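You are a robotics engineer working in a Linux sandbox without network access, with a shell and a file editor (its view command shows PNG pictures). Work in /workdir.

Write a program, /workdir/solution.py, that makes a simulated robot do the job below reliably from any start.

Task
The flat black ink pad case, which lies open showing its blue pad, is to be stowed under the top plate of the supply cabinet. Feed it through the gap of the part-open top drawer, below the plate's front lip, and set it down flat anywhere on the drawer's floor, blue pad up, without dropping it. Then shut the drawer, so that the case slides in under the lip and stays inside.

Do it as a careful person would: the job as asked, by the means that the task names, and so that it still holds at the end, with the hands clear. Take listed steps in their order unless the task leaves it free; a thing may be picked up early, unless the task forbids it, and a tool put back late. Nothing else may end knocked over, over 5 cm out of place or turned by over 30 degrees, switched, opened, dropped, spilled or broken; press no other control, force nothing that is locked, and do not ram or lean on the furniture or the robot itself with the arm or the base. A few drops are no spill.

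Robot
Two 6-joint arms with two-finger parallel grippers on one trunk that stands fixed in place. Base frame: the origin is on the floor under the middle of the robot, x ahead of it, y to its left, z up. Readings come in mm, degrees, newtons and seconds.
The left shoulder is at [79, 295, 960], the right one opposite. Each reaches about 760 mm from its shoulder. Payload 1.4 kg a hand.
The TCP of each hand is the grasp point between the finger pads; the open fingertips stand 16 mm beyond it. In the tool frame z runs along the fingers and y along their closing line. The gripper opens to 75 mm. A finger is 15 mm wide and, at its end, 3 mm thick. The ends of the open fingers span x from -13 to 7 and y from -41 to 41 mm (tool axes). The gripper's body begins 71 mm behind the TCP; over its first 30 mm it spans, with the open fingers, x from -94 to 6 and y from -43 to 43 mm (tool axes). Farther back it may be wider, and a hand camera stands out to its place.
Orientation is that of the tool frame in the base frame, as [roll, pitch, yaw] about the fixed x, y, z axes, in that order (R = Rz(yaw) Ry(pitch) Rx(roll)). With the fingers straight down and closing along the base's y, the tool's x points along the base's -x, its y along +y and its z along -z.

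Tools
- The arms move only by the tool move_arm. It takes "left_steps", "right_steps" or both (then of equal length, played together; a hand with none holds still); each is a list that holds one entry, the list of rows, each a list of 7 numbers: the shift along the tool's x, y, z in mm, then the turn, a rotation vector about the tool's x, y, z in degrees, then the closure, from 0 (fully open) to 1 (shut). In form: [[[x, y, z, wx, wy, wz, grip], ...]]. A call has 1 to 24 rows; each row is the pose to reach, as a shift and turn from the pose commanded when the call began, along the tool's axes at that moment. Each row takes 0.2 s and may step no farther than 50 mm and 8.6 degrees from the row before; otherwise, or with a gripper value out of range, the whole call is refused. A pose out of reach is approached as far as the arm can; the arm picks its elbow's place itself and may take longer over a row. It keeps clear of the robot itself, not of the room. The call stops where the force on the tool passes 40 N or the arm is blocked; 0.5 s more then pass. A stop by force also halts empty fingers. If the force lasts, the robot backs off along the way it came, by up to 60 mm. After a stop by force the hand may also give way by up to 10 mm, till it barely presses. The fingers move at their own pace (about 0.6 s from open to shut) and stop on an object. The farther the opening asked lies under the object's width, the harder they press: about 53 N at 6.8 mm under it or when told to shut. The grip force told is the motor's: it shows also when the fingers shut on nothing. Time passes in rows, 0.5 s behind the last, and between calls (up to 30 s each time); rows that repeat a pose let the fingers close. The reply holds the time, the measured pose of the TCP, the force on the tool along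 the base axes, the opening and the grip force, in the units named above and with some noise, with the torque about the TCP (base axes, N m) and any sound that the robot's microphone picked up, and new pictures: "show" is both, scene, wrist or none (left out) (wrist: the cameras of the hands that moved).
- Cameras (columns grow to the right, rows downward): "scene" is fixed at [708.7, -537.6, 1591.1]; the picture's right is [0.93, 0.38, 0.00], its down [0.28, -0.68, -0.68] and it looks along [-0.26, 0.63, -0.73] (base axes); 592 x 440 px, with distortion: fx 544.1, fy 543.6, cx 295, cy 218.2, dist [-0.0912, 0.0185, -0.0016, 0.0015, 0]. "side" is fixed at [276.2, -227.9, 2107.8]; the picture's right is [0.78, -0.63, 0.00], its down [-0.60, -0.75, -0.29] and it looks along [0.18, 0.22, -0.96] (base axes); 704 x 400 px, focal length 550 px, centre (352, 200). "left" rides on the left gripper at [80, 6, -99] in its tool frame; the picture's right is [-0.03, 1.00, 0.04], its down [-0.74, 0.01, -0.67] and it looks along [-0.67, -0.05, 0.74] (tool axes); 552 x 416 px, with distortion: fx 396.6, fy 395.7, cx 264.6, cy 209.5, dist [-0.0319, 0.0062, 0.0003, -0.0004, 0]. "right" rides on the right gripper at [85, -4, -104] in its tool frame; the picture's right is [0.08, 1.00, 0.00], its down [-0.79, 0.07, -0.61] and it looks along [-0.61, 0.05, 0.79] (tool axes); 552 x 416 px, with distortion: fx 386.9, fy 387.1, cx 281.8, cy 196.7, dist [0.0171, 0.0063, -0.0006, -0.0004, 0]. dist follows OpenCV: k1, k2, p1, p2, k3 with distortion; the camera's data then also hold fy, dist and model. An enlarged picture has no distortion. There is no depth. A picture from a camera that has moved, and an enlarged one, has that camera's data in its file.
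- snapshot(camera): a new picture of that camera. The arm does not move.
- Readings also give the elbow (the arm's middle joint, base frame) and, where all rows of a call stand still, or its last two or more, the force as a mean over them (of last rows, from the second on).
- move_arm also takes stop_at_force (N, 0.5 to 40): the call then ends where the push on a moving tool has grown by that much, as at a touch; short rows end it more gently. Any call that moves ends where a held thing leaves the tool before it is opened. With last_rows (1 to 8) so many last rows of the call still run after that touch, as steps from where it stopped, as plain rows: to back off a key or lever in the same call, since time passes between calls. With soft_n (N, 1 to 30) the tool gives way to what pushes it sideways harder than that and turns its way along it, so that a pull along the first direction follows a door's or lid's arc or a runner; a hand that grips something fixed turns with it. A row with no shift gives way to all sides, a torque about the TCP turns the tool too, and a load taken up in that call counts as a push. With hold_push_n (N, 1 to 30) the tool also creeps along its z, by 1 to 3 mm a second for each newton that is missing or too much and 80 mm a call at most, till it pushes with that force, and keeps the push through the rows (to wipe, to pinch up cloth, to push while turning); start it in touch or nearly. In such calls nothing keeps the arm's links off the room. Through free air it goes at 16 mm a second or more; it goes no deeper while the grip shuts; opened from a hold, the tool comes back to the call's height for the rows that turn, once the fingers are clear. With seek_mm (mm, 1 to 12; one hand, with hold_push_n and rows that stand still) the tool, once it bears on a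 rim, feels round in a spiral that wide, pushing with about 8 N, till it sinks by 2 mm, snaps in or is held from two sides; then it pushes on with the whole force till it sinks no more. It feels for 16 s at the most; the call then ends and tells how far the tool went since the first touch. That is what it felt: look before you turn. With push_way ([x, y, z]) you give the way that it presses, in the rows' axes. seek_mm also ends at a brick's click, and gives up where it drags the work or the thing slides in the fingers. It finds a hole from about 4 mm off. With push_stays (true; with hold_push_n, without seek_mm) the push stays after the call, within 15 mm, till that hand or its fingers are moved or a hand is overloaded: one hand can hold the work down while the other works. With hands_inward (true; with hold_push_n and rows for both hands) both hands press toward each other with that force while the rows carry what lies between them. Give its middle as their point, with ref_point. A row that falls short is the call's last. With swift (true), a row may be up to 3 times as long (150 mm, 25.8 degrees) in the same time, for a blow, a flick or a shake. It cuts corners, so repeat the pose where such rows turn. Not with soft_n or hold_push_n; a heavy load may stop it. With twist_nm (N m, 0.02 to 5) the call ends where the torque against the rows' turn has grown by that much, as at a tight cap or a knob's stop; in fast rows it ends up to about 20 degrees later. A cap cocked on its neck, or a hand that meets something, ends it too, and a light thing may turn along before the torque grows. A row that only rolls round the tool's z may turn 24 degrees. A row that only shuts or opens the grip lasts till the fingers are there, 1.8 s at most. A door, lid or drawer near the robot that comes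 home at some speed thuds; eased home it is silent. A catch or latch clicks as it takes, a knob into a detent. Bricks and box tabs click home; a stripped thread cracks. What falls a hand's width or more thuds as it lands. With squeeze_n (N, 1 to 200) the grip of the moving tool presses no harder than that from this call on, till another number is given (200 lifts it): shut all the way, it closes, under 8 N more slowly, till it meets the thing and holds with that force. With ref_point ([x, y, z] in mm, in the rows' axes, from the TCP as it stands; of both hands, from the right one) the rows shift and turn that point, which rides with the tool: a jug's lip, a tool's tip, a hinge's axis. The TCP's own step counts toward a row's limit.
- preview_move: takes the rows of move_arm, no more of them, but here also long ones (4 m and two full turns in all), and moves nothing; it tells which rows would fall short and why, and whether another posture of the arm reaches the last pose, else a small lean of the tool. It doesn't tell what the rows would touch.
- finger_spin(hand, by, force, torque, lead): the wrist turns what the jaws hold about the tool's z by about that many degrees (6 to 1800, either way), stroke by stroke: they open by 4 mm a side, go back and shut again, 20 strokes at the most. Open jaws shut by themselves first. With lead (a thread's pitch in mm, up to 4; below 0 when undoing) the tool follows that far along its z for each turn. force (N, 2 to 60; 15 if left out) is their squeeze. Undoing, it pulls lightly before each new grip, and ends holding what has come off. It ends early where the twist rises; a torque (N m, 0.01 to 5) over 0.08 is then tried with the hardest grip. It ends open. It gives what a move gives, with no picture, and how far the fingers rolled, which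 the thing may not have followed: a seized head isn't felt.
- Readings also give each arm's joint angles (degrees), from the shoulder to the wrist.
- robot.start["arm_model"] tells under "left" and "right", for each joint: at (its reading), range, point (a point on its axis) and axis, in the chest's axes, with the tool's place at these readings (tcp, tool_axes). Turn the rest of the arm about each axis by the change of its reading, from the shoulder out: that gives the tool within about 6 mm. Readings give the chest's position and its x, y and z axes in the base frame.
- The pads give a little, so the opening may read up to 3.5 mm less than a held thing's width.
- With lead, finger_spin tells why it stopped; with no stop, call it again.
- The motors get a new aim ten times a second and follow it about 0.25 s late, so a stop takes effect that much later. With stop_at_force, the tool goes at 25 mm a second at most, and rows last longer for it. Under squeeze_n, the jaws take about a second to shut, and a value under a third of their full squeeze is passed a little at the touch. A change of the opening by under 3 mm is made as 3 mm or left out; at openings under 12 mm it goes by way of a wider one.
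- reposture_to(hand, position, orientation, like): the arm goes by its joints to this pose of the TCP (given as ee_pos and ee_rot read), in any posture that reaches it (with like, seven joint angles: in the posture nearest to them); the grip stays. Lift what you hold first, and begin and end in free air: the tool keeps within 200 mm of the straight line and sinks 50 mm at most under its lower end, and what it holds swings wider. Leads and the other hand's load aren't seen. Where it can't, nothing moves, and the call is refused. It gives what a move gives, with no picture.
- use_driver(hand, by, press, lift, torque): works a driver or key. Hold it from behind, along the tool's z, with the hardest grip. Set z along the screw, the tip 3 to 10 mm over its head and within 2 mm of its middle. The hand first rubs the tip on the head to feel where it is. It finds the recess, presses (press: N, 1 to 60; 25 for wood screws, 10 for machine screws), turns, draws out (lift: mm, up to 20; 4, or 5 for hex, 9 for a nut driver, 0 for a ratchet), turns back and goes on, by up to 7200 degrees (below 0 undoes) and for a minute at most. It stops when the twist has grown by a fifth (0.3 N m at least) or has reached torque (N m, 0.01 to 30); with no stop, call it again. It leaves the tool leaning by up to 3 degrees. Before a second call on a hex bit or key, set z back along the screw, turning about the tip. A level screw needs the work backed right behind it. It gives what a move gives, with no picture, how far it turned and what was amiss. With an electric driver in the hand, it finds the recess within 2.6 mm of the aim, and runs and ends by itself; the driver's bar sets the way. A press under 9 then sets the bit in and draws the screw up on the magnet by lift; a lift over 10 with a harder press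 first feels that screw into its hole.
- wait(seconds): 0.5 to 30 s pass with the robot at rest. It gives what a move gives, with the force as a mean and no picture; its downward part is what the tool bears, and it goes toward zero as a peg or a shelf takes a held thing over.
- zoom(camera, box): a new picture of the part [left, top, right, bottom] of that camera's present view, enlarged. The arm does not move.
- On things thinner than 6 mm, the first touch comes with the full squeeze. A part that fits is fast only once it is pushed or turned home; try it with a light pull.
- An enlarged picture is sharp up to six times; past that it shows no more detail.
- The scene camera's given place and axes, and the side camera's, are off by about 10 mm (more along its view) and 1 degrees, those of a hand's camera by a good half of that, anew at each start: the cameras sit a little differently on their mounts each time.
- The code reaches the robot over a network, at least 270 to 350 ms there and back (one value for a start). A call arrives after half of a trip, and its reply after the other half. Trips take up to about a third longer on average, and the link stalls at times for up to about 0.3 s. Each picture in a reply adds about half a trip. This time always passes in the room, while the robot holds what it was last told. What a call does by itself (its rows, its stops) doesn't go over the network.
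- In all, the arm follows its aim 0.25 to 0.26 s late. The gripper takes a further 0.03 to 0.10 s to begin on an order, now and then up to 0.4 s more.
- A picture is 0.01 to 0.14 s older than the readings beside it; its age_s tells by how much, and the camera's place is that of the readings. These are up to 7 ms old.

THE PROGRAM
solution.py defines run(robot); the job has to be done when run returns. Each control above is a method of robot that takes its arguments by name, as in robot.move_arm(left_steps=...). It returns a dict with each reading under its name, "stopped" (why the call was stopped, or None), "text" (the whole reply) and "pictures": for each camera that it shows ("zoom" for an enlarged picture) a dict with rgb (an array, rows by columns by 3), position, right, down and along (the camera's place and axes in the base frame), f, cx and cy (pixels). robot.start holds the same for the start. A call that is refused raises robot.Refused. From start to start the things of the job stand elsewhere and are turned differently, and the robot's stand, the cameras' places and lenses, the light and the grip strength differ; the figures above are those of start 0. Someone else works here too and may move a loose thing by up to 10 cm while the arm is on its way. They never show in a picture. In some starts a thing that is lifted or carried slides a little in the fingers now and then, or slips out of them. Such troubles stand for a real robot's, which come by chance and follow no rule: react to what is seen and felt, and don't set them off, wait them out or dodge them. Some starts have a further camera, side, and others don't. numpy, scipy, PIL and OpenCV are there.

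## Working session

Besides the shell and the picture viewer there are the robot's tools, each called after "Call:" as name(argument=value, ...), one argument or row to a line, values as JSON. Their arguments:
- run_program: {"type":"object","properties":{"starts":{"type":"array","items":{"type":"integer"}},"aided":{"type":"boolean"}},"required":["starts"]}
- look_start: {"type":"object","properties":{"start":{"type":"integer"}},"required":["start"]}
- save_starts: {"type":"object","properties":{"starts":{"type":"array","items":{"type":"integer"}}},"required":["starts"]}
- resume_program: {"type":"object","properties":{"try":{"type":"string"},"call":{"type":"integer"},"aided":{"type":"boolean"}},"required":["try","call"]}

Start 0 reads:
time: 0.0
left_ee_pos: [328.7, 213.2, 966.5]
left_ee_rot: [-179.8, -0.8, -179.9]
left_ft_force: [0.5, 0.0, -0.9]
left_torque: [-0.02, -0.02, -0.01]
left_width: 74.9
left_finger_force: 0.1
left_joint angles: [15.3, 12.2, 0.0, 94.3, 74.3, 89.6, 15.4]
left_elbow: [132.9, 280.0, 1218.1]
right_ee_pos: [317.4, -97.4, 965.9]
right_ee_rot: [179.7, -0.4, -179.8]
right_ft_force: [0.2, 0.4, 0.3]
right_torque: [-0.01, 0.0, 0.04]
right_width: 74.9
right_finger_force: 0.0
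right_joint angles: [33.7, 20.3, 0.0, 83.8, 76.0, 89.5, 33.5]
right_elbow: [152.8, -238.0, 1207.9]
chest position: [0.0, -0.1, 960.0]
chest axes: [[1.0, 0.0, 0.0], [0.0, 1.0, 0.0], [0.0, 0.0, 1.0]]
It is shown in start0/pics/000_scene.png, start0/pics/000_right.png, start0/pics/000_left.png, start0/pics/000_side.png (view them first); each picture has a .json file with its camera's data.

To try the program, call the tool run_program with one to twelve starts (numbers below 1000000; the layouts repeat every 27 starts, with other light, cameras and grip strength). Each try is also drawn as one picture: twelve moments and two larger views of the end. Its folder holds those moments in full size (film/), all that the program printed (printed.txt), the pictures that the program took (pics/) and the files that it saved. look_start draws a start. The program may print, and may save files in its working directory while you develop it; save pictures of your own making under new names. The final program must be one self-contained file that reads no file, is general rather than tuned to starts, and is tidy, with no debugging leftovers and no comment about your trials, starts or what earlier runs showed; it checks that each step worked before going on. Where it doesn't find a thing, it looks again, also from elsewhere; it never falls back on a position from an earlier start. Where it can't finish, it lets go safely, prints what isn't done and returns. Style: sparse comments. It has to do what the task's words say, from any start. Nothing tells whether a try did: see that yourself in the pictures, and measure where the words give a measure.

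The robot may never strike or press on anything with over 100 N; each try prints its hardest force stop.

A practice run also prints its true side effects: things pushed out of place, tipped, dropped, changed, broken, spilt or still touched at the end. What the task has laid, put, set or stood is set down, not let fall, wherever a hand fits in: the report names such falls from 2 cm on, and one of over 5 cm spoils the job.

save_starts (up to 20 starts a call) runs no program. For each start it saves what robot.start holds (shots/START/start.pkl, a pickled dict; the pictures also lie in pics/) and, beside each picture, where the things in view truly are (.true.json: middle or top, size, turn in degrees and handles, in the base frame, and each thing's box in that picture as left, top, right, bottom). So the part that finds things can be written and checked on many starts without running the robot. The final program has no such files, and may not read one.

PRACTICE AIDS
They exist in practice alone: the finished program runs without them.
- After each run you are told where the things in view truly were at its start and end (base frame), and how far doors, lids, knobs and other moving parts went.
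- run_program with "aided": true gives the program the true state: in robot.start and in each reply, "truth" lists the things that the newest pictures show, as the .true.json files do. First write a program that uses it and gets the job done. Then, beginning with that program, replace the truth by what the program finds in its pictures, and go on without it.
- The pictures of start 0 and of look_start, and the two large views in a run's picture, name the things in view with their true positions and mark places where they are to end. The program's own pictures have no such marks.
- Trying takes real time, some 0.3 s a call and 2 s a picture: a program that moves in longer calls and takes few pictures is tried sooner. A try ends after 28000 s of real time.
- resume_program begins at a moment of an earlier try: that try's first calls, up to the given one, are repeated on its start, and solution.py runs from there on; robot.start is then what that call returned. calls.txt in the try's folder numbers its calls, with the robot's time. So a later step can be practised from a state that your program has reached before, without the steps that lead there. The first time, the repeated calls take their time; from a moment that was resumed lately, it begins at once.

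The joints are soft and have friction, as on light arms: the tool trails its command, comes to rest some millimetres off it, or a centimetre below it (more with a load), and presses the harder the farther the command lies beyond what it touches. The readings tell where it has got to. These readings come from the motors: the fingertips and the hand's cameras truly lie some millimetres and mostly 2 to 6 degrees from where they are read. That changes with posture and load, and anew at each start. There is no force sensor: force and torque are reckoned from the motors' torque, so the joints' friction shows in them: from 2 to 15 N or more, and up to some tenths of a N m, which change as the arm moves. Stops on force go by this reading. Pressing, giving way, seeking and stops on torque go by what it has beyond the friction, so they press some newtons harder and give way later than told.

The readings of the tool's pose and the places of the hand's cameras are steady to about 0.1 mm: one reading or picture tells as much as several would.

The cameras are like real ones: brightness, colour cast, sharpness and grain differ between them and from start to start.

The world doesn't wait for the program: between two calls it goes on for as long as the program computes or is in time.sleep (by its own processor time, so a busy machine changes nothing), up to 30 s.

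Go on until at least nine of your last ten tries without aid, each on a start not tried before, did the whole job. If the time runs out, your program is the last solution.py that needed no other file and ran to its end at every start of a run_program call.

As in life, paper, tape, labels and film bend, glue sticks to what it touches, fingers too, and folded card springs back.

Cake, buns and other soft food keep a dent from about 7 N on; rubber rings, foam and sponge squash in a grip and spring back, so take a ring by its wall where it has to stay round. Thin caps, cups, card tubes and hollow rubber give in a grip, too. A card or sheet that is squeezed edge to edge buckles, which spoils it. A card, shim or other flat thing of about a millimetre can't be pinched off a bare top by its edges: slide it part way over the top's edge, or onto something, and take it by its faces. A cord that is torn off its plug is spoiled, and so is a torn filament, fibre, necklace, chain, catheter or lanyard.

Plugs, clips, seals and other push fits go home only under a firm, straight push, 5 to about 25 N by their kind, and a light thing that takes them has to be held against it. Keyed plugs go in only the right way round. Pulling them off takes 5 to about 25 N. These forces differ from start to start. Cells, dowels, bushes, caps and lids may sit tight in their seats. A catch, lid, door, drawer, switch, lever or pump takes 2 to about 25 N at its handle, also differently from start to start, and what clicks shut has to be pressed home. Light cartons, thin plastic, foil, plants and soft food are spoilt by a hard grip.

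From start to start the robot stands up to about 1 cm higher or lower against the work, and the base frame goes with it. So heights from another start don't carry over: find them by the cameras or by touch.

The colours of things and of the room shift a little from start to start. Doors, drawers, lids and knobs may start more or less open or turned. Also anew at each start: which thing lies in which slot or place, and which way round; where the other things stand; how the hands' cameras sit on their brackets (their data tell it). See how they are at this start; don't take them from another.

```bash
cd /workdir; ls -laR . | head -50; for f in start0/pics/*.json; do echo $f; cat $f; echo; done
```

```text
.:
total 16
drwxr-xr-x  4 agent agent 4096 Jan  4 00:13 .
drwxr-xr-x 22 root  root  4096 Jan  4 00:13 ..
drwxr-xr-x  2 agent agent 4096 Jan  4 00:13 pics
drwxr-xr-x  3 agent agent 4096 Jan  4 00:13 start0

./pics:
total 8
drwxr-xr-x 2 agent agent 4096 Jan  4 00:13 .
drwxr-xr-x 4 agent agent 4096 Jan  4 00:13 ..

./start0:
total 12
drwxr-xr-x 3 agent agent 4096 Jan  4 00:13 .
drwxr-xr-x 4 agent agent 4096 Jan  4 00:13 ..
drwxr-xr-x 2 agent agent 4096 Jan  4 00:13 pics

./start0/pics:
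total 1284
drwxr-xr-x 2 agent agent   4096 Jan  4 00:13 .
drwxr-xr-x 3 agent agent   4096 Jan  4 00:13 ..
-rw-r--r-- 1 agent agent    276 Jan  1  1970 000_left.json
-rw-r--r-- 1 agent agent 274553 Jan  1  1970 000_left.png
-rw-r--r-- 1 agent agent    276 Jan  1  1970 000_right.json
-rw-r--r-- 1 agent agent 281485 Jan  1  1970 000_right.png
-rw-r--r-- 1 agent agent    273 Jan  1  1970 000_scene.json
-rw-r--r-- 1 agent agent 328308 Jan  1  1970 000_scene.png
-rw-r--r-- 1 agent agent    196 Jan  1  1970 000_side.json
-rw-r--r-- 1 agent agent 396846 Jan  1  1970 000_side.png
start0/pics/000_left.json
{"position": [250.3, 220.9, 1065.3], "right": [0.0268, 0.9985, -0.0483], "down": [0.7506, 0.0119, 0.6607], "along": [0.6603, -0.0539, -0.7491], "f": 396.6, "cx": 264.6, "cy": 209.5, "fy": 395.7, "dist": [-0.0319, 0.0062, 0.0003, -0.0004, 0], "model": "radial", "age_s": 0.028}
start0/pics/000_right.json
{"position": [233.2, -102.1, 1070.7], "right": [-0.0819, 0.9967, 0.0008], "down": [0.7899, 0.0644, 0.6099], "along": [0.6077, 0.0506, -0.7926], "f": 386.9, "cx": 281.8, "cy": 196.7, "fy": 387.1, "dist": [0.0171, 0.0063, -0.0006, -0.0004, 0], "model": "radial", "age_s": 0.048}
start0/pics/000_scene.json
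{"position": [708.7, -537.6, 1591.1], "right": [0.926, 0.3775, 0.0], "down": [0.2774, -0.6805, -0.6782], "along": [-0.256, 0.6281, -0.7348], "f": 544.1, "cx": 295.0, "cy": 218.2, "fy": 543.6, "dist": [-0.0912, 0.0185, -0.0016, 0.0015, 0], "model": "radial", "age_s": 0.059}
start0/pics/000_side.json
{"position": [276.2, -227.9, 2107.8], "right": [0.7782, -0.628, 0.0], "down": [-0.6018, -0.7458, -0.2856], "along": [0.1794, 0.2223, -0.9583], "f": 549.5, "cx": 352.0, "cy": 200.0, "age_s": 0.045}
```

View /workdir/start0/pics/000_scene.png

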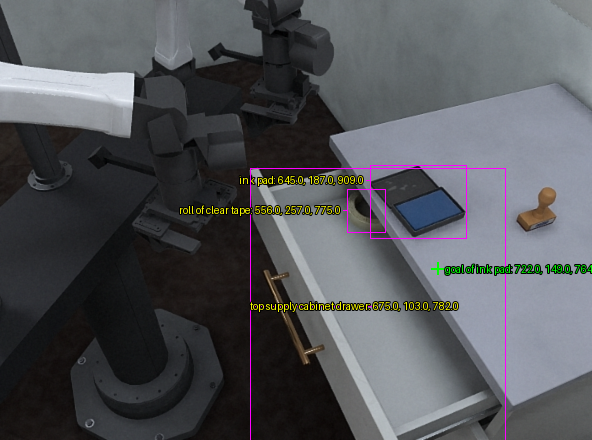

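View /workdir/start0/pics/000_right.png

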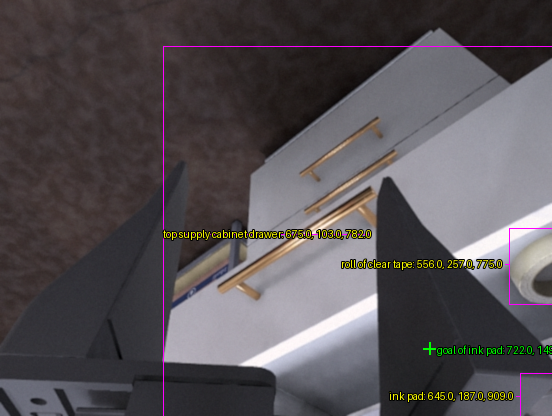

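View /workdir/start0/pics/000_left.png

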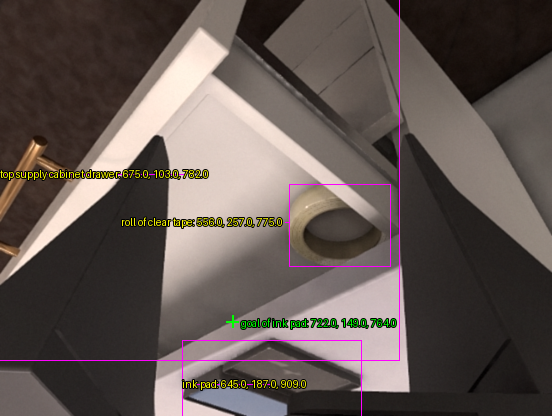

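View /workdir/start0/pics/000_side.png

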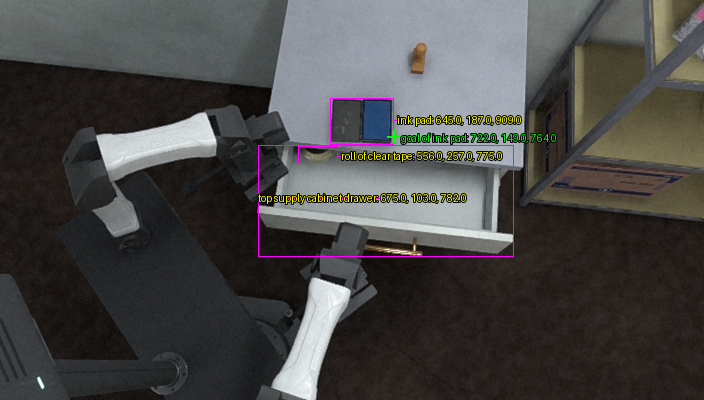

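Call:
save_starts(
  starts=[0,1,2,3,4,5,6,7,8,9,10,11,12,13,14,15,16,17,18,19],
)

```text
shots/0: start.pkl, pics/000_scene.true.json, pics/000_right.true.json, pics/000_left.true.json, pics/000_side.true.json
shots/1: start.pkl, pics/000_scene.true.json, pics/000_right.true.json, pics/000_left.true.json, pics/000_side.true.json
shots/2: start.pkl, pics/000_scene.true.json, pics/000_right.true.json, pics/000_left.true.json, pics/000_side.true.json
shots/3: start.pkl, pics/000_scene.true.json, pics/000_right.true.json, pics/000_left.true.json, pics/000_side.true.json
shots/4: start.pkl, pics/000_scene.true.json, pics/000_right.true.json, pics/000_left.true.json, pics/000_side.true.json
shots/5: start.pkl, pics/000_scene.true.json, pics/000_right.true.json, pics/000_left.true.json, pics/000_side.true.json
shots/6: start.pkl, pics/000_scene.true.json, pics/000_right.true.json, pics/000_left.true.json, pics/000_side.true.json
shots/7: start.pkl, pics/000_scene.true.json, pics/000_right.true.json, pics/000_left.true.json, pics/000_side.true.json
shots/8: start.pkl, pics/000_scene.true.json, pics/000_right.true.json, pics/000_left.true.json, pics/000_side.true.json
shots/9: start.pkl, pics/000_scene.true.json, pics/000_right.true.json, pics/000_left.true.json, pics/000_side.true.json
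shots/10: start.pkl, pics/000_scene.true.json, pics/000_right.true.json, pics/000_left.true.json, pics/000_side.true.json
shots/11: start.pkl, pics/000_scene.true.json, pics/000_right.true.json, pics/000_left.true.json, pics/000_side.true.json
shots/12: start.pkl, pics/000_scene.true.json, pics/000_right.true.json, pics/000_left.true.json, pics/000_side.true.json
shots/13: start.pkl, pics/000_scene.true.json, pics/000_right.true.json, pics/000_left.true.json, pics/000_side.true.json
shots/14: start.pkl, pics/000_scene.true.json, pics/000_right.true.json, pics/000_left.true.json, pics/000_side.true.json
shots/15: start.pkl, pics/000_scene.true.json, pics/000_right.true.json, pics/000_left.true.json, pics/000_side.true.json
shots/16: start.pkl, pics/000_scene.true.json, pics/000_right.true.json, pics/000_left.true.json, pics/000_side.true.json
shots/17: start.pkl, pics/000_scene.true.json, pics/000_right.true.json, pics/000_left.true.json, pics/000_side.true.json
shots/18: start.pkl, pics/000_scene.true.json, pics/000_right.true.json, pics/000_left.true.json, pics/000_side.true.json
shots/19: start.pkl, pics/000_scene.true.json, pics/000_right.true.json, pics/000_left.true.json, pics/000_side.true.json
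```

```bash
cd /workdir; ls . shots shots/0 shots/0/* | head -80; nproc; python3 -c "import cv2,scipy,numpy;print(cv2.__version__,scipy.__version__,numpy.__version__)"
```

```text
shots/0/start.pkl

.:
pics
shots
start0

shots:
0
1
10
11
12
13
14
15
16
17
18
19
2
3
4
5
6
7
8
9

shots/0:
pics
start.pkl

shots/0/pics:
000_left.json
000_left.png
000_left.true.json
000_right.json
000_right.png
000_right.true.json
000_scene.json
000_scene.png
000_scene.true.json
000_side.json
000_side.png
000_side.true.json
2
4.12.0 1.16.1 2.3.5
```

Call:
save_starts(
  starts=[20,21,22,23,24,25,26,27,28,29,30,31,32,33,34,35,36,37,38,39],
)

```text
shots/20: start.pkl, pics/000_scene.true.json, pics/000_right.true.json, pics/000_left.true.json, pics/000_side.true.json
shots/21: start.pkl, pics/000_scene.true.json, pics/000_right.true.json, pics/000_left.true.json, pics/000_side.true.json
shots/22: start.pkl, pics/000_scene.true.json, pics/000_right.true.json, pics/000_left.true.json, pics/000_side.true.json
shots/23: start.pkl, pics/000_scene.true.json, pics/000_right.true.json, pics/000_left.true.json, pics/000_side.true.json
shots/24: start.pkl, pics/000_scene.true.json, pics/000_right.true.json, pics/000_left.true.json, pics/000_side.true.json
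shots/25: start.pkl, pics/000_scene.true.json, pics/000_right.true.json, pics/000_left.true.json, pics/000_side.true.json
shots/26: start.pkl, pics/000_scene.true.json, pics/000_right.true.json, pics/000_left.true.json, pics/000_side.true.json
shots/27: start.pkl, pics/000_scene.true.json, pics/000_right.true.json, pics/000_left.true.json, pics/000_side.true.json
shots/28: start.pkl, pics/000_scene.true.json, pics/000_right.true.json, pics/000_left.true.json, pics/000_side.true.json
shots/29: start.pkl, pics/000_scene.true.json, pics/000_right.true.json, pics/000_left.true.json, pics/000_side.true.json
shots/30: start.pkl, pics/000_scene.true.json, pics/000_right.true.json, pics/000_left.true.json, pics/000_side.true.json
shots/31: start.pkl, pics/000_scene.true.json, pics/000_right.true.json, pics/000_left.true.json, pics/000_side.true.json
shots/32: start.pkl, pics/000_scene.true.json, pics/000_right.true.json, pics/000_left.true.json, pics/000_side.true.json
shots/33: start.pkl, pics/000_scene.true.json, pics/000_right.true.json, pics/000_left.true.json, pics/000_side.true.json
shots/34: start.pkl, pics/000_scene.true.json, pics/000_right.true.json, pics/000_left.true.json, pics/000_side.true.json
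shots/35: start.pkl, pics/000_scene.true.json, pics/000_right.true.json, pics/000_left.true.json, pics/000_side.true.json
shots/36: start.pkl, pics/000_scene.true.json, pics/000_right.true.json, pics/000_left.true.json, pics/000_side.true.json
shots/37: start.pkl, pics/000_scene.true.json, pics/000_right.true.json, pics/000_left.true.json, pics/000_side.true.json
shots/38: start.pkl, pics/000_scene.true.json, pics/000_right.true.json, pics/000_left.true.json, pics/000_side.true.json
shots/39: start.pkl, pics/000_scene.true.json, pics/000_right.true.json, pics/000_left.true.json, pics/000_side.true.json
```

```bash
cd /workdir; for f in shots/0/pics/*.true.json; do echo $f; cat $f; echo; done; python3 -c "
import pickle
d=pickle.load(open('shots/0/start.pkl','rb'))
for k,v in d.items():
    if k=='pictures':
        for c,p in v.items(): print(c,{a:(b if a!='rgb' else b.shape) for a,b in p.items()})
    else: print(k,v)
"
```

```text
shots/0/pics/000_left.true.json
{"time_s": 0.0, "things": [{"name": "ink pad", "centre": [645.0, 187.0, 909.0], "size": [110.0, 144.0, 16.0], "yaw": 49.0, "tilt": 0, "foot_top_z": [901.0, 917.0], "box": [182, 340, 361, 425]}, {"name": "top supply cabinet drawer inside", "top": [722.0, 149.0, 764.0], "size": [511.0, 486.0], "yaw": -45.0}, {"name": "top supply cabinet drawer", "centre": [675.0, 103.0, 782.0], "handles": [[502.0, -70.0, 800.0]], "moves": "slides", "axis": [-0.71, -0.7, 0.0], "now": 185.0, "shut_open": [0.0, 475.0], "box": [-26, -11, 399, 360]}, {"name": "roll of clear tape", "centre": [556.0, 257.0, 775.0], "size": [106.0, 106.0, 24.0], "yaw": 115.0, "tilt": 0, "foot_top_z": [763.0, 787.0], "box": [289, 184, 390, 266]}]}
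shots/0/pics/000_right.true.json
{"time_s": 0.0, "things": [{"name": "ink pad", "centre": [645.0, 187.0, 909.0], "size": [110.0, 144.0, 16.0], "yaw": 49.0, "tilt": 0, "foot_top_z": [901.0, 917.0], "box": [520, 373, 578, 420]}, {"name": "top supply cabinet drawer inside", "top": [722.0, 149.0, 764.0], "size": [511.0, 486.0], "yaw": -45.0}, {"name": "top supply cabinet drawer", "centre": [675.0, 103.0, 782.0], "handles": [[502.0, -70.0, 800.0]], "moves": "slides", "axis": [-0.71, -0.7, 0.0], "now": 185.0, "shut_open": [0.0, 475.0], "box": [163, 46, 578, 420]}, {"name": "roll of clear tape", "centre": [556.0, 257.0, 775.0], "size": [106.0, 106.0, 24.0], "yaw": 115.0, "tilt": 0, "foot_top_z": [763.0, 787.0], "box": [509, 228, 576, 304]}]}
shots/0/pics/000_scene.true.json
{"time_s": 0.0, "things": [{"name": "ink pad", "centre": [645.0, 187.0, 909.0], "size": [110.0, 144.0, 16.0], "yaw": 49.0, "tilt": 0, "foot_top_z": [901.0, 917.0], "box": [370, 165, 466, 238]}, {"name": "top supply cabinet drawer inside", "top": [722.0, 149.0, 764.0], "size": [511.0, 486.0], "yaw": -45.0}, {"name": "top supply cabinet drawer", "centre": [675.0, 103.0, 782.0], "handles": [[502.0, -70.0, 800.0]], "moves": "slides", "axis": [-0.71, -0.7, 0.0], "now": 185.0, "shut_open": [0.0, 475.0], "box": [250, 168, 505, 447]}, {"name": "roll of clear tape", "centre": [556.0, 257.0, 775.0], "size": [106.0, 106.0, 24.0], "yaw": 115.0, "tilt": 0, "foot_top_z": [763.0, 787.0], "box": [347, 189, 385, 232]}]}
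shots/0/pics/000_side.true.json
{"time_s": 0.0, "things": [{"name": "ink pad", "centre": [645.0, 187.0, 909.0], "size": [110.0, 144.0, 16.0], "yaw": 49.0, "tilt": 0, "foot_top_z": [901.0, 917.0], "box": [330, 98, 393, 144]}, {"name": "top supply cabinet drawer inside", "top": [722.0, 149.0, 764.0], "size": [511.0, 486.0], "yaw": -45.0}, {"name": "top supply cabinet drawer", "centre": [675.0, 103.0, 782.0], "handles": [[502.0, -70.0, 800.0]], "moves": "slides", "axis": [-0.71, -0.7, 0.0], "now": 185.0, "shut_open": [0.0, 475.0], "box": [258, 145, 513, 256]}, {"name": "roll of clear tape", "centre": [556.0, 257.0, 775.0], "size": [106.0, 106.0, 24.0], "yaw": 115.0, "tilt": 0, "foot_top_z": [763.0, 787.0], "box": [298, 146, 337, 163]}]}
stopped None
text time: 0.0
left_ee_pos: [328.7, 213.2, 966.5]
left_ee_rot: [-179.8, -0.8, -179.9]
left_ft_force: [0.5, 0.0, -0.9]
left_torque: [-0.02, -0.02, -0.01]
left_width: 74.9
left_finger_force: 0.1
left_joint angles: [15.3, 12.2, 0.0, 94.3, 74.3, 89.6, 15.4]
left_elbow: [132.9, 280.0, 1218.1]
right_ee_pos: [317.4, -97.4, 965.9]
right_ee_rot: [179.7, -0.4, -179.8]
right_ft_force: [0.2, 0.4, 0.3]
right_torque: [-0.01, 0.0, 0.04]
right_width: 74.9
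right_finger_force: 0.0
right_joint angles: [33.7, 20.3, 0.0, 83.8, 76.0, 89.5, 33.5]
right_elbow: [152.8, -238.0, 1207.9]
chest position: [0.0, -0.1, 960.0]
chest axes: [[1.0, 0.0, 0.0], [0.0, 1.0, 0.0], [0.0, 0.0, 1.0]]
time 0.0
left_ee_pos [328.7, 213.2, 966.5]
left_ee_rot [-179.8, -0.8, -179.9]
left_ft_force [0.5, 0.0, -0.9]
left_torque [-0.02, -0.02, -0.01]
left_width 74.9
left_finger_force 0.1
left_joint angles [15.3, 12.2, 0.0, 94.3, 74.3, 89.6, 15.4]
left_elbow [132.9, 280.0, 1218.1]
right_ee_pos [317.4, -97.4, 965.9]
right_ee_rot [179.7, -0.4, -179.8]
right_ft_force [0.2, 0.4, 0.3]
right_torque [-0.01, 0.0, 0.04]
right_width 74.9
right_finger_force 0.0
right_joint angles [33.7, 20.3, 0.0, 83.8, 76.0, 89.5, 33.5]
right_elbow [152.8, -238.0, 1207.9]
chest position [0.0, -0.1, 960.0]
chest axes [[1.0, 0.0, 0.0], [0.0, 1.0, 0.0], [0.0, 0.0, 1.0]]
scene {'position': array([ 708.7, -537.6, 1591.1]), 'right': array([0.926 , 0.3775, 0.    ]), 'down': array([ 0.2774, -0.6805, -0.6782]), 'along': array([-0.256 ,  0.6281, -0.7348]), 'f': 544.1, 'cx': 295.0, 'cy': 218.2, 'fy': 543.6, 'dist': array([-0.0912,  0.0185, -0.0016,  0.0015,  0.    ]), 'model': 'radial', 'age_s': 0.059, 'rgb': (440, 592, 3)}
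right {'position': array([ 233.2, -102.1, 1070.7]), 'right': array([-8.190e-02,  9.967e-01,  8.000e-04]), 'down': array([0.7899, 0.0644, 0.6099]), 'along': array([ 0.6077,  0.0506, -0.7926]), 'f': 386.9, 'cx': 281.8, 'cy': 196.7, 'fy': 387.1, 'dist': array([ 0.0171,  0.0063, -0.0006, -0.0004,  0.    ]), 'model': 'radial', 'age_s': 0.048, 'rgb': (416, 552, 3)}
left {'position': array([ 250.3,  220.9, 1065.3]), 'right': array([ 0.0268,  0.9985, -0.0483]), 'down': array([0.7506, 0.0119, 0.6607]), 'along': array([ 0.6603, -0.0539, -0.7491]), 'f': 396.6, 'cx': 264.6, 'cy': 209.5, 'fy': 395.7, 'dist': array([-0.0319,  0.0062,  0.0003, -0.0004,  0.    ]), 'model': 'radial', 'age_s': 0.028, 'rgb': (416, 552, 3)}
side {'position': array([ 276.2, -227.9, 2107.8]), 'right': array([ 0.7782, -0.628 ,  0.    ]), 'down': array([-0.6018, -0.7458, -0.2856]), 'along': array([ 0.1794,  0.2223, -0.9583]), 'f': 549.5, 'cx': 352.0, 'cy': 200.0, 'age_s': 0.045, 'rgb': (400, 704, 3)}
arm_model {'left': {'at': [15.32, 12.17, 0.0, 94.27, 74.27, 89.64, 15.37], 'range': [[-148.0, 173.0], [-88.0, 118.0], [0.0, 0.0], [2.0, 175.0], [-88.0, 88.0], [2.0, 178.0], [-118.0, 118.0]], 'point': [[60.0, 300.0, -40.9], [79.3, 294.7, 0.0], [79.3, 294.7, 0.0], [133.0, 280.0, 258.1], [376.0, 213.4, 246.3], [413.2, 203.3, 171.8], [374.6, 213.6, 137.0]], 'axis': [[0.0, 0.0, -1.0], [0.2641, 0.9645, 0.0], [0.0, 0.0, 0.0], [0.2641, 0.9645, 0.0], [0.2641, 0.9645, 0.0], [0.9644, -0.2641, -0.0125], [0.0137, 0.0028, 0.9999]], 'slides': [False, False, False, False, False, False, False], 'tcp': [328.8, 213.2, 6.6], 'tool_axes': [[-0.9999, -0.0009, 0.0137], [-0.001, 1.0, -0.0028], [-0.0137, -0.0028, -0.9999]]}, 'right': {'at': [33.73, 20.3, 0.0, 83.82, 76.05, 89.54, 33.49], 'range': [[-148.0, 173.0], [-88.0, 118.0], [0.0, 0.0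], [2.0, 175.0], [-88.0, 88.0], [2.0, 178.0], [-118.0, 118.0]], 'point': [[60.0, -300.0, -40.9], [76.6, -288.9, 0.0], [76.6, -288.9, 0.0], [152.8, -238.0, 247.6], [362.6, -97.9, 246.0], [395.2, -76.1, 171.9], [362.1, -97.9, 136.7]], 'axis': [[0.0, 0.0, 1.0], [-0.5553, 0.8316, 0.0], [0.0, 0.0, 0.0], [-0.5553, 0.8316, 0.0], [-0.5553, 0.8316, 0.0], [-0.8316, -0.5553, 0.003], [-0.007, 0.005, -1.0]], 'slides': [False, False, False, False, False, False, False], 'tcp': [317.2, -97.4, 6.0], 'tool_axes': [[-1.0, -0.0042, 0.0069], [-0.0042, 1.0, 0.0051], [-0.007, 0.005, -1.0]]}}
```

```bash
cd /workdir; cat > tab.py <<'E'
import json,pickle,glob,sys,os
import numpy as np
def truth(s):
    T={}
    for f in glob.glob(f'shots/{s}/pics/*.true.json'):
        for t in json.load(open(f))['things']: T[t['name']]=t
    return T
if __name__=='__main__':
  for s in sorted(map(int,os.listdir('shots'))):
    T=truth(s); d=pickle.load(open(f'shots/{s}/start.pkl','rb'))
    p=T['ink pad']; i=T['top supply cabinet drawer inside']; D=T['top supply cabinet drawer']
    print(s,'pad',p['centre'],p['size'],p['yaw'],'| in',i['top'],i['size'],i['yaw'],'| h',D['handles'],D['now'],D['shut_open'], [ (k,v['centre'],v['size']) for k,v in T.items() if k not in('ink pad','top supply cabinet drawer inside','top supply cabinet drawer')], list(d['pictures']), d['pictures']['scene']['position'])
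E
python3 tab.py
python3 -c "
import cv2,numpy as np
for cam,(w,h) in (('scene',(394,293)),('side',(394,224))):
  for k in range(2):
    ims=[]
    for s in range(k*20,k*20+20):
        im=cv2.imread(f'shots/{s}/pics/000_{cam}.png')
        im=cv2.resize(im,(w,h),interpolation=cv2.INTER_AREA) if im is not None else np.zeros((h,w,3),np.uint8)
        cv2.putText(im,str(s),(5,20),0,0.7,(0,255,255),2);ims.append(im)
    cv2.imwrite(f'pics/m_{cam}{k}.png',np.vstack([np.hstack(ims[i:i+5]) for i in range(0,20,5)]))
"
```

```text
0 pad [645.0, 187.0, 909.0] [110.0, 144.0, 16.0] 49.0 | in [722.0, 149.0, 764.0] [511.0, 486.0] -45.0 | h [[502.0, -70.0, 800.0]] 185.0 [0.0, 475.0] [('roll of clear tape', [556.0, 257.0, 775.0], [106.0, 106.0, 24.0])] ['scene', 'right', 'left', 'side'] [ 708.7 -537.6 1591.1]Traceback (most recent call last):
  File "/workdir/tab.py", line 11, in <module>
    p=T['ink pad']; i=T['top supply cabinet drawer inside']; D=T['top supply cabinet drawer']
                      ~^^^^^^^^^^^^^^^^^^^^^^^^^^^^^^^^^^^^
KeyError: 'top supply cabinet drawer inside'
```

View /workdir/pics/m_scene0.png

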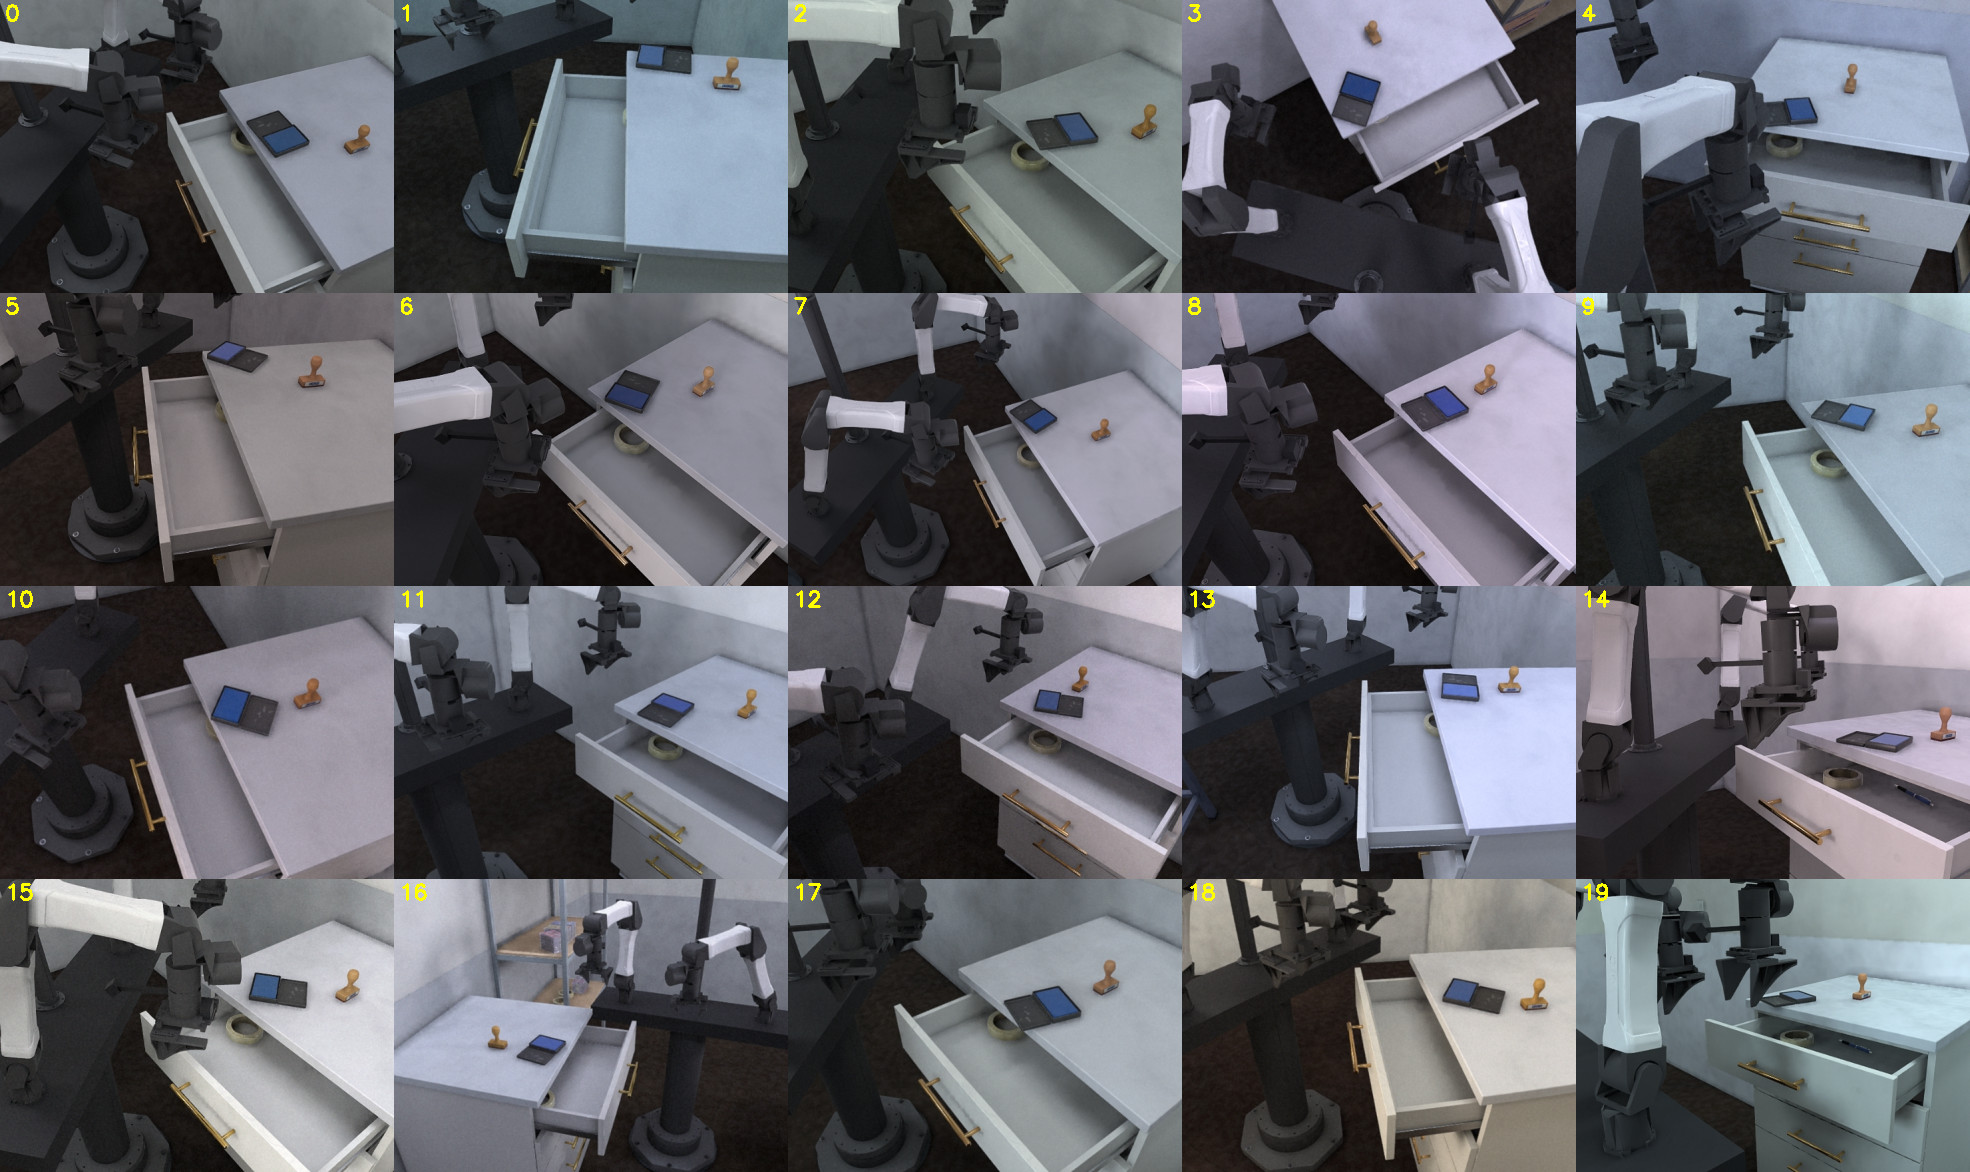

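```bash
cd /workdir; cat > tab.py <<'E'
import json,pickle,glob,sys,os
import numpy as np
def truth(s):
    T={}
    for f in glob.glob(f'shots/{s}/pics/*.true.json'):
        for t in json.load(open(f))['things']: T[t['name']]=t
    return T
if __name__=='__main__':
  for s in sorted(map(int,os.listdir('shots'))):
    T=truth(s); d=pickle.load(open(f'shots/{s}/start.pkl','rb'))
    p=T['ink pad']; i=T.get('top supply cabinet drawer inside',{}); D=T['top supply cabinet drawer']
    a=np.array(D['axis']);a/=np.linalg.norm(a); n=-a; l=np.array([-n[1],n[0],0]); h=np.array(D['handles'][0]); o=h+n*D['now']
    loc=lambda q:[int((np.array(q)-o)@n),int((np.array(q)-o)@l),int(q[2]-o[2])]
    yaw=np.degrees(np.arctan2(n[1],n[0]))
    print(s,'pad',p['centre'],p['size'],p['yaw'],loc(p['centre']),'| cab',int(yaw),'h',D['handles'][0],D['now'],'in',loc(i['top']) if i else None,i.get('size'), [ (k[:8],loc(v['centre'])) for k,v in T.items() if k not in('ink pad','top supply cabinet drawer inside','top supply cabinet drawer')], len(d['pictures']),d['left_ee_pos'],d['right_ee_pos'])
E
python3 tab.py
```

```text
0 pad [645.0, 187.0, 909.0] [110.0, 144.0, 16.0] 49.0 [97, 82, 109] | cab 44 h [502.0, -70.0, 800.0] 185.0 in [125, 1, -36] [511.0, 486.0] [('roll of ', [83, 194, -25])] 4 [328.7, 213.2, 966.5] [317.4, -97.4, 965.9]
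1 pad [519.0, 310.0, 902.0] [110.0, 144.0, 16.0] -49.0 [125, 262, 109] | cab 47 h [487.0, -116.0, 793.0] 211.3 in None None [('roll of ', [78, 166, -24])] 4 [254.4, 470.5, 958.4] [298.9, -143.1, 1003.8]
2 pad [566.0, 49.0, 907.0] [110.0, 144.0, 16.0] 112.0 [99, 78, 109] | cab 44 h [407.0, -218.0, 798.0] 200.8 in [110, 0, -37] [511.0, 486.0] [] 4 [287.3, 426.6, 1001.7] [314.3, -237.4, 1024.4]
3 pad [481.0, 175.0, 914.0] [110.0, 144.0, 16.0] 86.0 [114, 216, 110] | cab 42 h [400.0, -197.0, 804.0] 198.8 in [111, -1, -36] [511.0, 486.0] [('roll of ', [93, 163, -24])] 4 [281.6, 431.7, 967.2] [284.8, -174.1, 990.8]
4 pad [595.0, 298.0, 898.0] [110.0, 144.0, 16.0] 71.0 [86, 150, 109] | cab 48 h [540.0, 7.0, 789.0] 168.5 in [143, 0, -37] [511.0, 486.0] [] 4 [230.5, 500.8, 1007.7] [266.9, -59.8, 955.2]
5 pad [476.0, 168.0, 902.0] [110.0, 144.0, 16.0] -93.0 [119, 244, 110] | cab 40 h [396.0, -222.0, 792.0] 194.8 in [115, 0, -36] [511.0, 486.0] [('roll of ', [95, 164, -24])] 4 [289.9, 418.0, 956.4] [311.9, -238.0, 958.4]
6 pad [520.0, 312.0, 905.0] [110.0, 144.0, 16.0] -20.0 [115, 213, 109] | cab 48 h [462.0, -74.0, 796.0] 211.5 in [100, 0, -36] [511.0, 486.0] [('roll of ', [79, 164, -24])] 4 [238.3, 482.9, 1016.7] [265.7, -55.2, 963.0]
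7 pad [513.0, 349.0, 912.0] [110.0, 144.0, 16.0] 66.0 [99, 212, 109] | cab 51 h [500.0, -6.0, 803.0] 185.0 in None None [('roll of ', [63, 139, -25])] 4 [227.5, 502.9, 968.3] [320.9, -88.5, 969.4]
8 pad [655.0, 211.0, 903.0] [110.0, 144.0, 16.0] 127.0 [97, 180, 109] | cab 43 h [576.0, -115.0, 794.0] 185.0 in [126, 2, -36] [511.0, 486.0] [] 4 [263.7, 464.7, 1010.2] [314.3, -112.4, 960.3]
9 pad [616.0, 280.0, 905.0] [110.0, 144.0, 16.0] 89.0 [109, 201, 110] | cab 43 h [543.0, -69.0, 795.0] 185.0 in None None [] 4 [252.6, 480.0, 961.9] [256.5, -89.1, 993.3]
10 pad [639.0, 175.0, 911.0] [110.0, 144.0, 16.0] -84.0 [111, 76, 110] | cab 45 h [487.0, -91.0, 801.0] 185.0 in None None [] 4 [255.1, 471.6, 1003.3] [298.1, -147.2, 967.1]
11 pad [425.0, 578.0, 911.0] [110.0, 144.0, 16.0] -169.0 [106, 172, 109] | cab 93 h [614.0, 307.0, 802.0] 175.0 in [136, 0, -37] [511.0, 486.0] [('roll of ', [116, 164, -25])] 4 [157.0, 542.6, 966.4] [271.7, 11.2, 969.3]
12 pad [403.0, 674.0, 903.0] [110.0, 144.0, 16.0] -65.0 [132, 153, 109] | cab 88 h [547.0, 341.0, 794.0] 196.3 in [114, 0, -37] [511.0, 486.0] [('roll of ', [93, 165, -25]), ('rubber s', [271, 162, 140])] 4 [186.7, 625.6, 962.0] [268.0, 44.8, 961.1]
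13 pad [571.0, 330.0, 906.0] [110.0, 144.0, 16.0] 39.0 [122, 183, 110] | cab 51 h [499.0, -51.0, 796.0] 219.2 in None None [('roll of ', [72, 165, -24])] 4 [232.1, 494.6, 962.0] [319.4, -98.8, 963.2]
14 pad [534.0, 30.0, 910.0] [110.0, 144.0, 16.0] 65.0 [98, 44, 110] | cab 45 h [374.0, -196.0, 800.0] 174.6 in [136, 0, -36] [511.0, 486.0] [('roll of ', [117, 164, -24])] 4 [287.3, 424.5, 963.5] [327.4, -217.6, 966.7]
15 pad [567.0, 95.0, 903.0] [110.0, 144.0, 16.0] -95.0 [140, 119, 109] | cab 46 h [409.0, -246.0, 794.0] 215.9 in [95, 0, -37] [511.0, 486.0] [('roll of ', [75, 165, -25]), ('pen', [155, 0, -32])] 4 [288.8, 422.2, 957.6] [340.0, -198.8, 960.0]
16 pad [621.0, -448.0, 897.0] [110.0, 144.0, 16.0] -97.0 [111, 59, 109] | cab -85 h [537.0, -143.0, 788.0] 199.3 in None None [] 4 [273.4, -8.9, 955.6] [247.2, -372.4, 1015.8]
17 pad [663.0, -148.0, 901.0] [110.0, 144.0, 16.0] 117.0 [88, 39, 109] | cab 42 h [474.0, -375.0, 792.0] 204.5 in [106, 0, -37] [511.0, 486.0] [('roll of ', [86, 164, -25])] 4 [274.0, 6.0, 959.5] [280.7, -275.9, 1025.1]
18 pad [672.0, 190.0, 909.0] [110.0, 144.0, 16.0] -74.0 [136, 25, 109] | cab 47 h [475.0, -66.0, 800.0] 185.0 in [125, 0, -36] [511.0, 486.0] [('roll of ', [167, 148, -25])] 4 [283.3, 178.0, 992.6] [314.5, -112.9, 966.3]
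19 pad [685.0, 21.0, 908.0] [110.0, 144.0, 16.0] 75.0 [94, 182, 110] | cab 2 h [425.0, -175.0, 798.0] 175.1 in [135, -1, -36] [511.0, 486.0] [] 4 [272.2, 23.6, 965.4] [318.3, -231.2, 1016.8]
20 pad [609.0, 252.0, 896.0] [110.0, 144.0, 16.0] -59.0 [147, 121, 109] | cab 50 h [514.0, -56.0, 787.0] 150.8 in None None [('roll of ', [140, 164, -25]), ('rubber s', [271, -8, 140])] 4 [360.7, 216.9, 982.7] [305.7, -131.8, 953.0]
21 pad [795.0, -443.0, 911.0] [110.0, 144.0, 16.0] 33.0 [109, 219, 109] | cab -89 h [572.0, -124.0, 802.0] 211.6 in None None [('notebook', [127, -171, -173]), ('sample n', [125, -172, -177]), ('rubber s', [272, 2, 140])] 4 [269.2, -38.8, 970.6] [270.1, -288.8, 967.6]
22 pad [610.0, 244.0, 911.0] [110.0, 144.0, 16.0] -90.0 [142, 142, 109] | cab 45 h [462.0, -109.0, 802.0] 213.0 in [98, 0, -37] [511.0, 486.0] [('roll of ', [78, 164, -25])] 4 [254.6, 472.0, 966.2] [300.1, -144.9, 967.7]
23 pad [608.0, -495.0, 896.0] [110.0, 144.0, 16.0] -128.0 [138, 110, 109] | cab -89 h [494.0, -146.0, 787.0] 212.1 in [98, 1, -37] [511.0, 486.0] [('rubber s', [271, -12, 140]), ('roll of ', [78, 166, -25])] 4 [270.1, -26.2, 953.6] [310.0, -387.9, 978.7]
24 pad [584.0, 269.0, 896.0] [110.0, 144.0, 16.0] 64.0 [90, 183, 109] | cab 47 h [515.0, -75.0, 787.0] 207.8 in [103, 0, -36] [511.0, 486.0] [] 4 [246.4, 482.1, 988.0] [265.2, -56.8, 954.0]
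25 pad [451.0, 394.0, 914.0] [110.0, 144.0, 16.0] 104.0 [87, 137, 110] | cab 84 h [559.0, 91.0, 804.0] 202.7 in [108, 0, -36] [511.0, 486.0] [('roll of ', [89, 164, -24])] 4 [170.7, 533.7, 968.7] [271.6, 25.9, 971.6]
26 pad [530.0, 327.0, 914.0] [110.0, 144.0, 16.0] -70.0 [115, 202, 109] | cab 50 h [489.0, -43.0, 805.0] 197.2 in None None [('roll of ', [94, 164, -25])] 4 [237.1, 495.9, 1001.5] [317.3, -98.6, 970.7]
27 pad [645.0, 187.0, 905.0] [110.0, 144.0, 16.0] 49.0 [97, 82, 109] | cab 44 h [502.0, -70.0, 796.0] 185.0 in None None [('roll of ', [83, 194, -25]), ('binding ', [124, 163, -176])] 4 [393.5, 298.5, 891.9] [396.2, -302.8, 884.3]
28 pad [515.0, 381.0, 898.0] [110.0, 144.0, 16.0] -49.0 [126, 262, 110] | cab 47 h [511.0, -14.0, 788.0] 169.0 in None None [('roll of ', [120, 165, -24]), ('rubber s', [271, 154, 141])] 4 [288.5, 563.7, 956.4] [320.1, -85.0, 955.1]
29 pad [674.0, 224.0, 914.0] [110.0, 144.0, 16.0] 112.0 [99, 77, 109] | cab 44 h [526.0, -31.0, 805.0] 185.0 in [126, 0, -37] [511.0, 486.0] [('roll of ', [83, 114, -25])] 4 [329.3, 215.4, 971.0] [265.4, -66.1, 970.7]
30 pad [481.0, 175.0, 907.0] [110.0, 144.0, 16.0] 86.0 [114, 216, 109] | cab 42 h [422.0, -176.0, 798.0] 168.4 in None None [('roll of ', [123, 163, -25])] 4 [282.6, 432.2, 1004.7] [322.1, -226.6, 963.8]
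31 pad [496.0, 185.0, 899.0] [110.0, 144.0, 16.0] 71.0 [86, 151, 109] | cab 48 h [450.0, -96.0, 790.0] 155.0 in [156, 0, -36] [511.0, 486.0] [('roll of ', [136, 165, -25])] 4 [323.9, 526.0, 955.6] [298.0, -148.5, 1006.6]
32 pad [476.0, 168.0, 903.0] [110.0, 144.0, 16.0] -93.0 [119, 244, 110] | cab 40 h [421.0, -201.0, 793.0] 162.4 in [148, 0, -36] [511.0, 486.0] [('roll of ', [127, 165, -24])] 4 [291.5, 418.9, 957.3] [318.2, -230.1, 1015.6]
33 pad [520.0, 312.0, 896.0] [110.0, 144.0, 16.0] -20.0 [114, 214, 109] | cab 48 h [480.0, -54.0, 787.0] 185.0 in None None [('roll of ', [51, 128, -25])] 4 [299.3, 554.8, 954.9] [309.0, -122.6, 953.7]
34 pad [513.0, 349.0, 911.0] [110.0, 144.0, 16.0] 66.0 [99, 212, 109] | cab 51 h [500.0, -6.0, 802.0] 185.0 in None None [] 4 [223.2, 496.6, 1026.9] [261.3, -74.9, 1002.7]
35 pad [620.0, 247.0, 903.0] [110.0, 144.0, 16.0] 127.0 [97, 180, 109] | cab 43 h [528.0, -91.0, 794.0] 202.7 in [108, 0, -36] [511.0, 486.0] [] 4 [254.0, 474.5, 959.1] [305.7, -130.1, 960.2]
36 pad [542.0, 140.0, 911.0] [110.0, 144.0, 16.0] 89.0 [108, 201, 109] | cab 43 h [459.0, -219.0, 802.0] 200.3 in [110, 0, -36] [511.0, 486.0] [('roll of ', [90, 164, -24])] 4 [285.8, 430.3, 968.7] [331.0, -214.2, 968.2]
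37 pad [675.0, 140.0, 904.0] [110.0, 144.0, 16.0] -84.0 [111, 76, 109] | cab 45 h [545.0, -103.0, 795.0] 152.9 in [158, 0, -37] [511.0, 486.0] [('roll of ', [137, 164, -25]), ('rubber s', [271, 52, 140]), ('pen', [218, 0, -32])] 4 [397.6, 299.9, 885.1] [395.2, -300.6, 884.1]
38 pad [821.0, -455.0, 903.0] [110.0, 144.0, 16.0] 11.0 [106, 172, 109] | cab -86 h [630.0, -153.0, 794.0] 206.2 in [104, 0, -37] [511.0, 486.0] [('rubber s', [271, 2, 140])] 4 [269.3, -40.5, 962.9] [319.5, -373.3, 960.3]
39 pad [921.0, -5.0, 910.0] [110.0, 144.0, 16.0] 160.0 [132, 152, 110] | cab -46 h [606.0, 106.0, 800.0] 164.2 in [146, 0, -36] [511.0, 486.0] [] 4 [350.9, 184.0, 967.8] [303.4, -140.5, 967.3]
```

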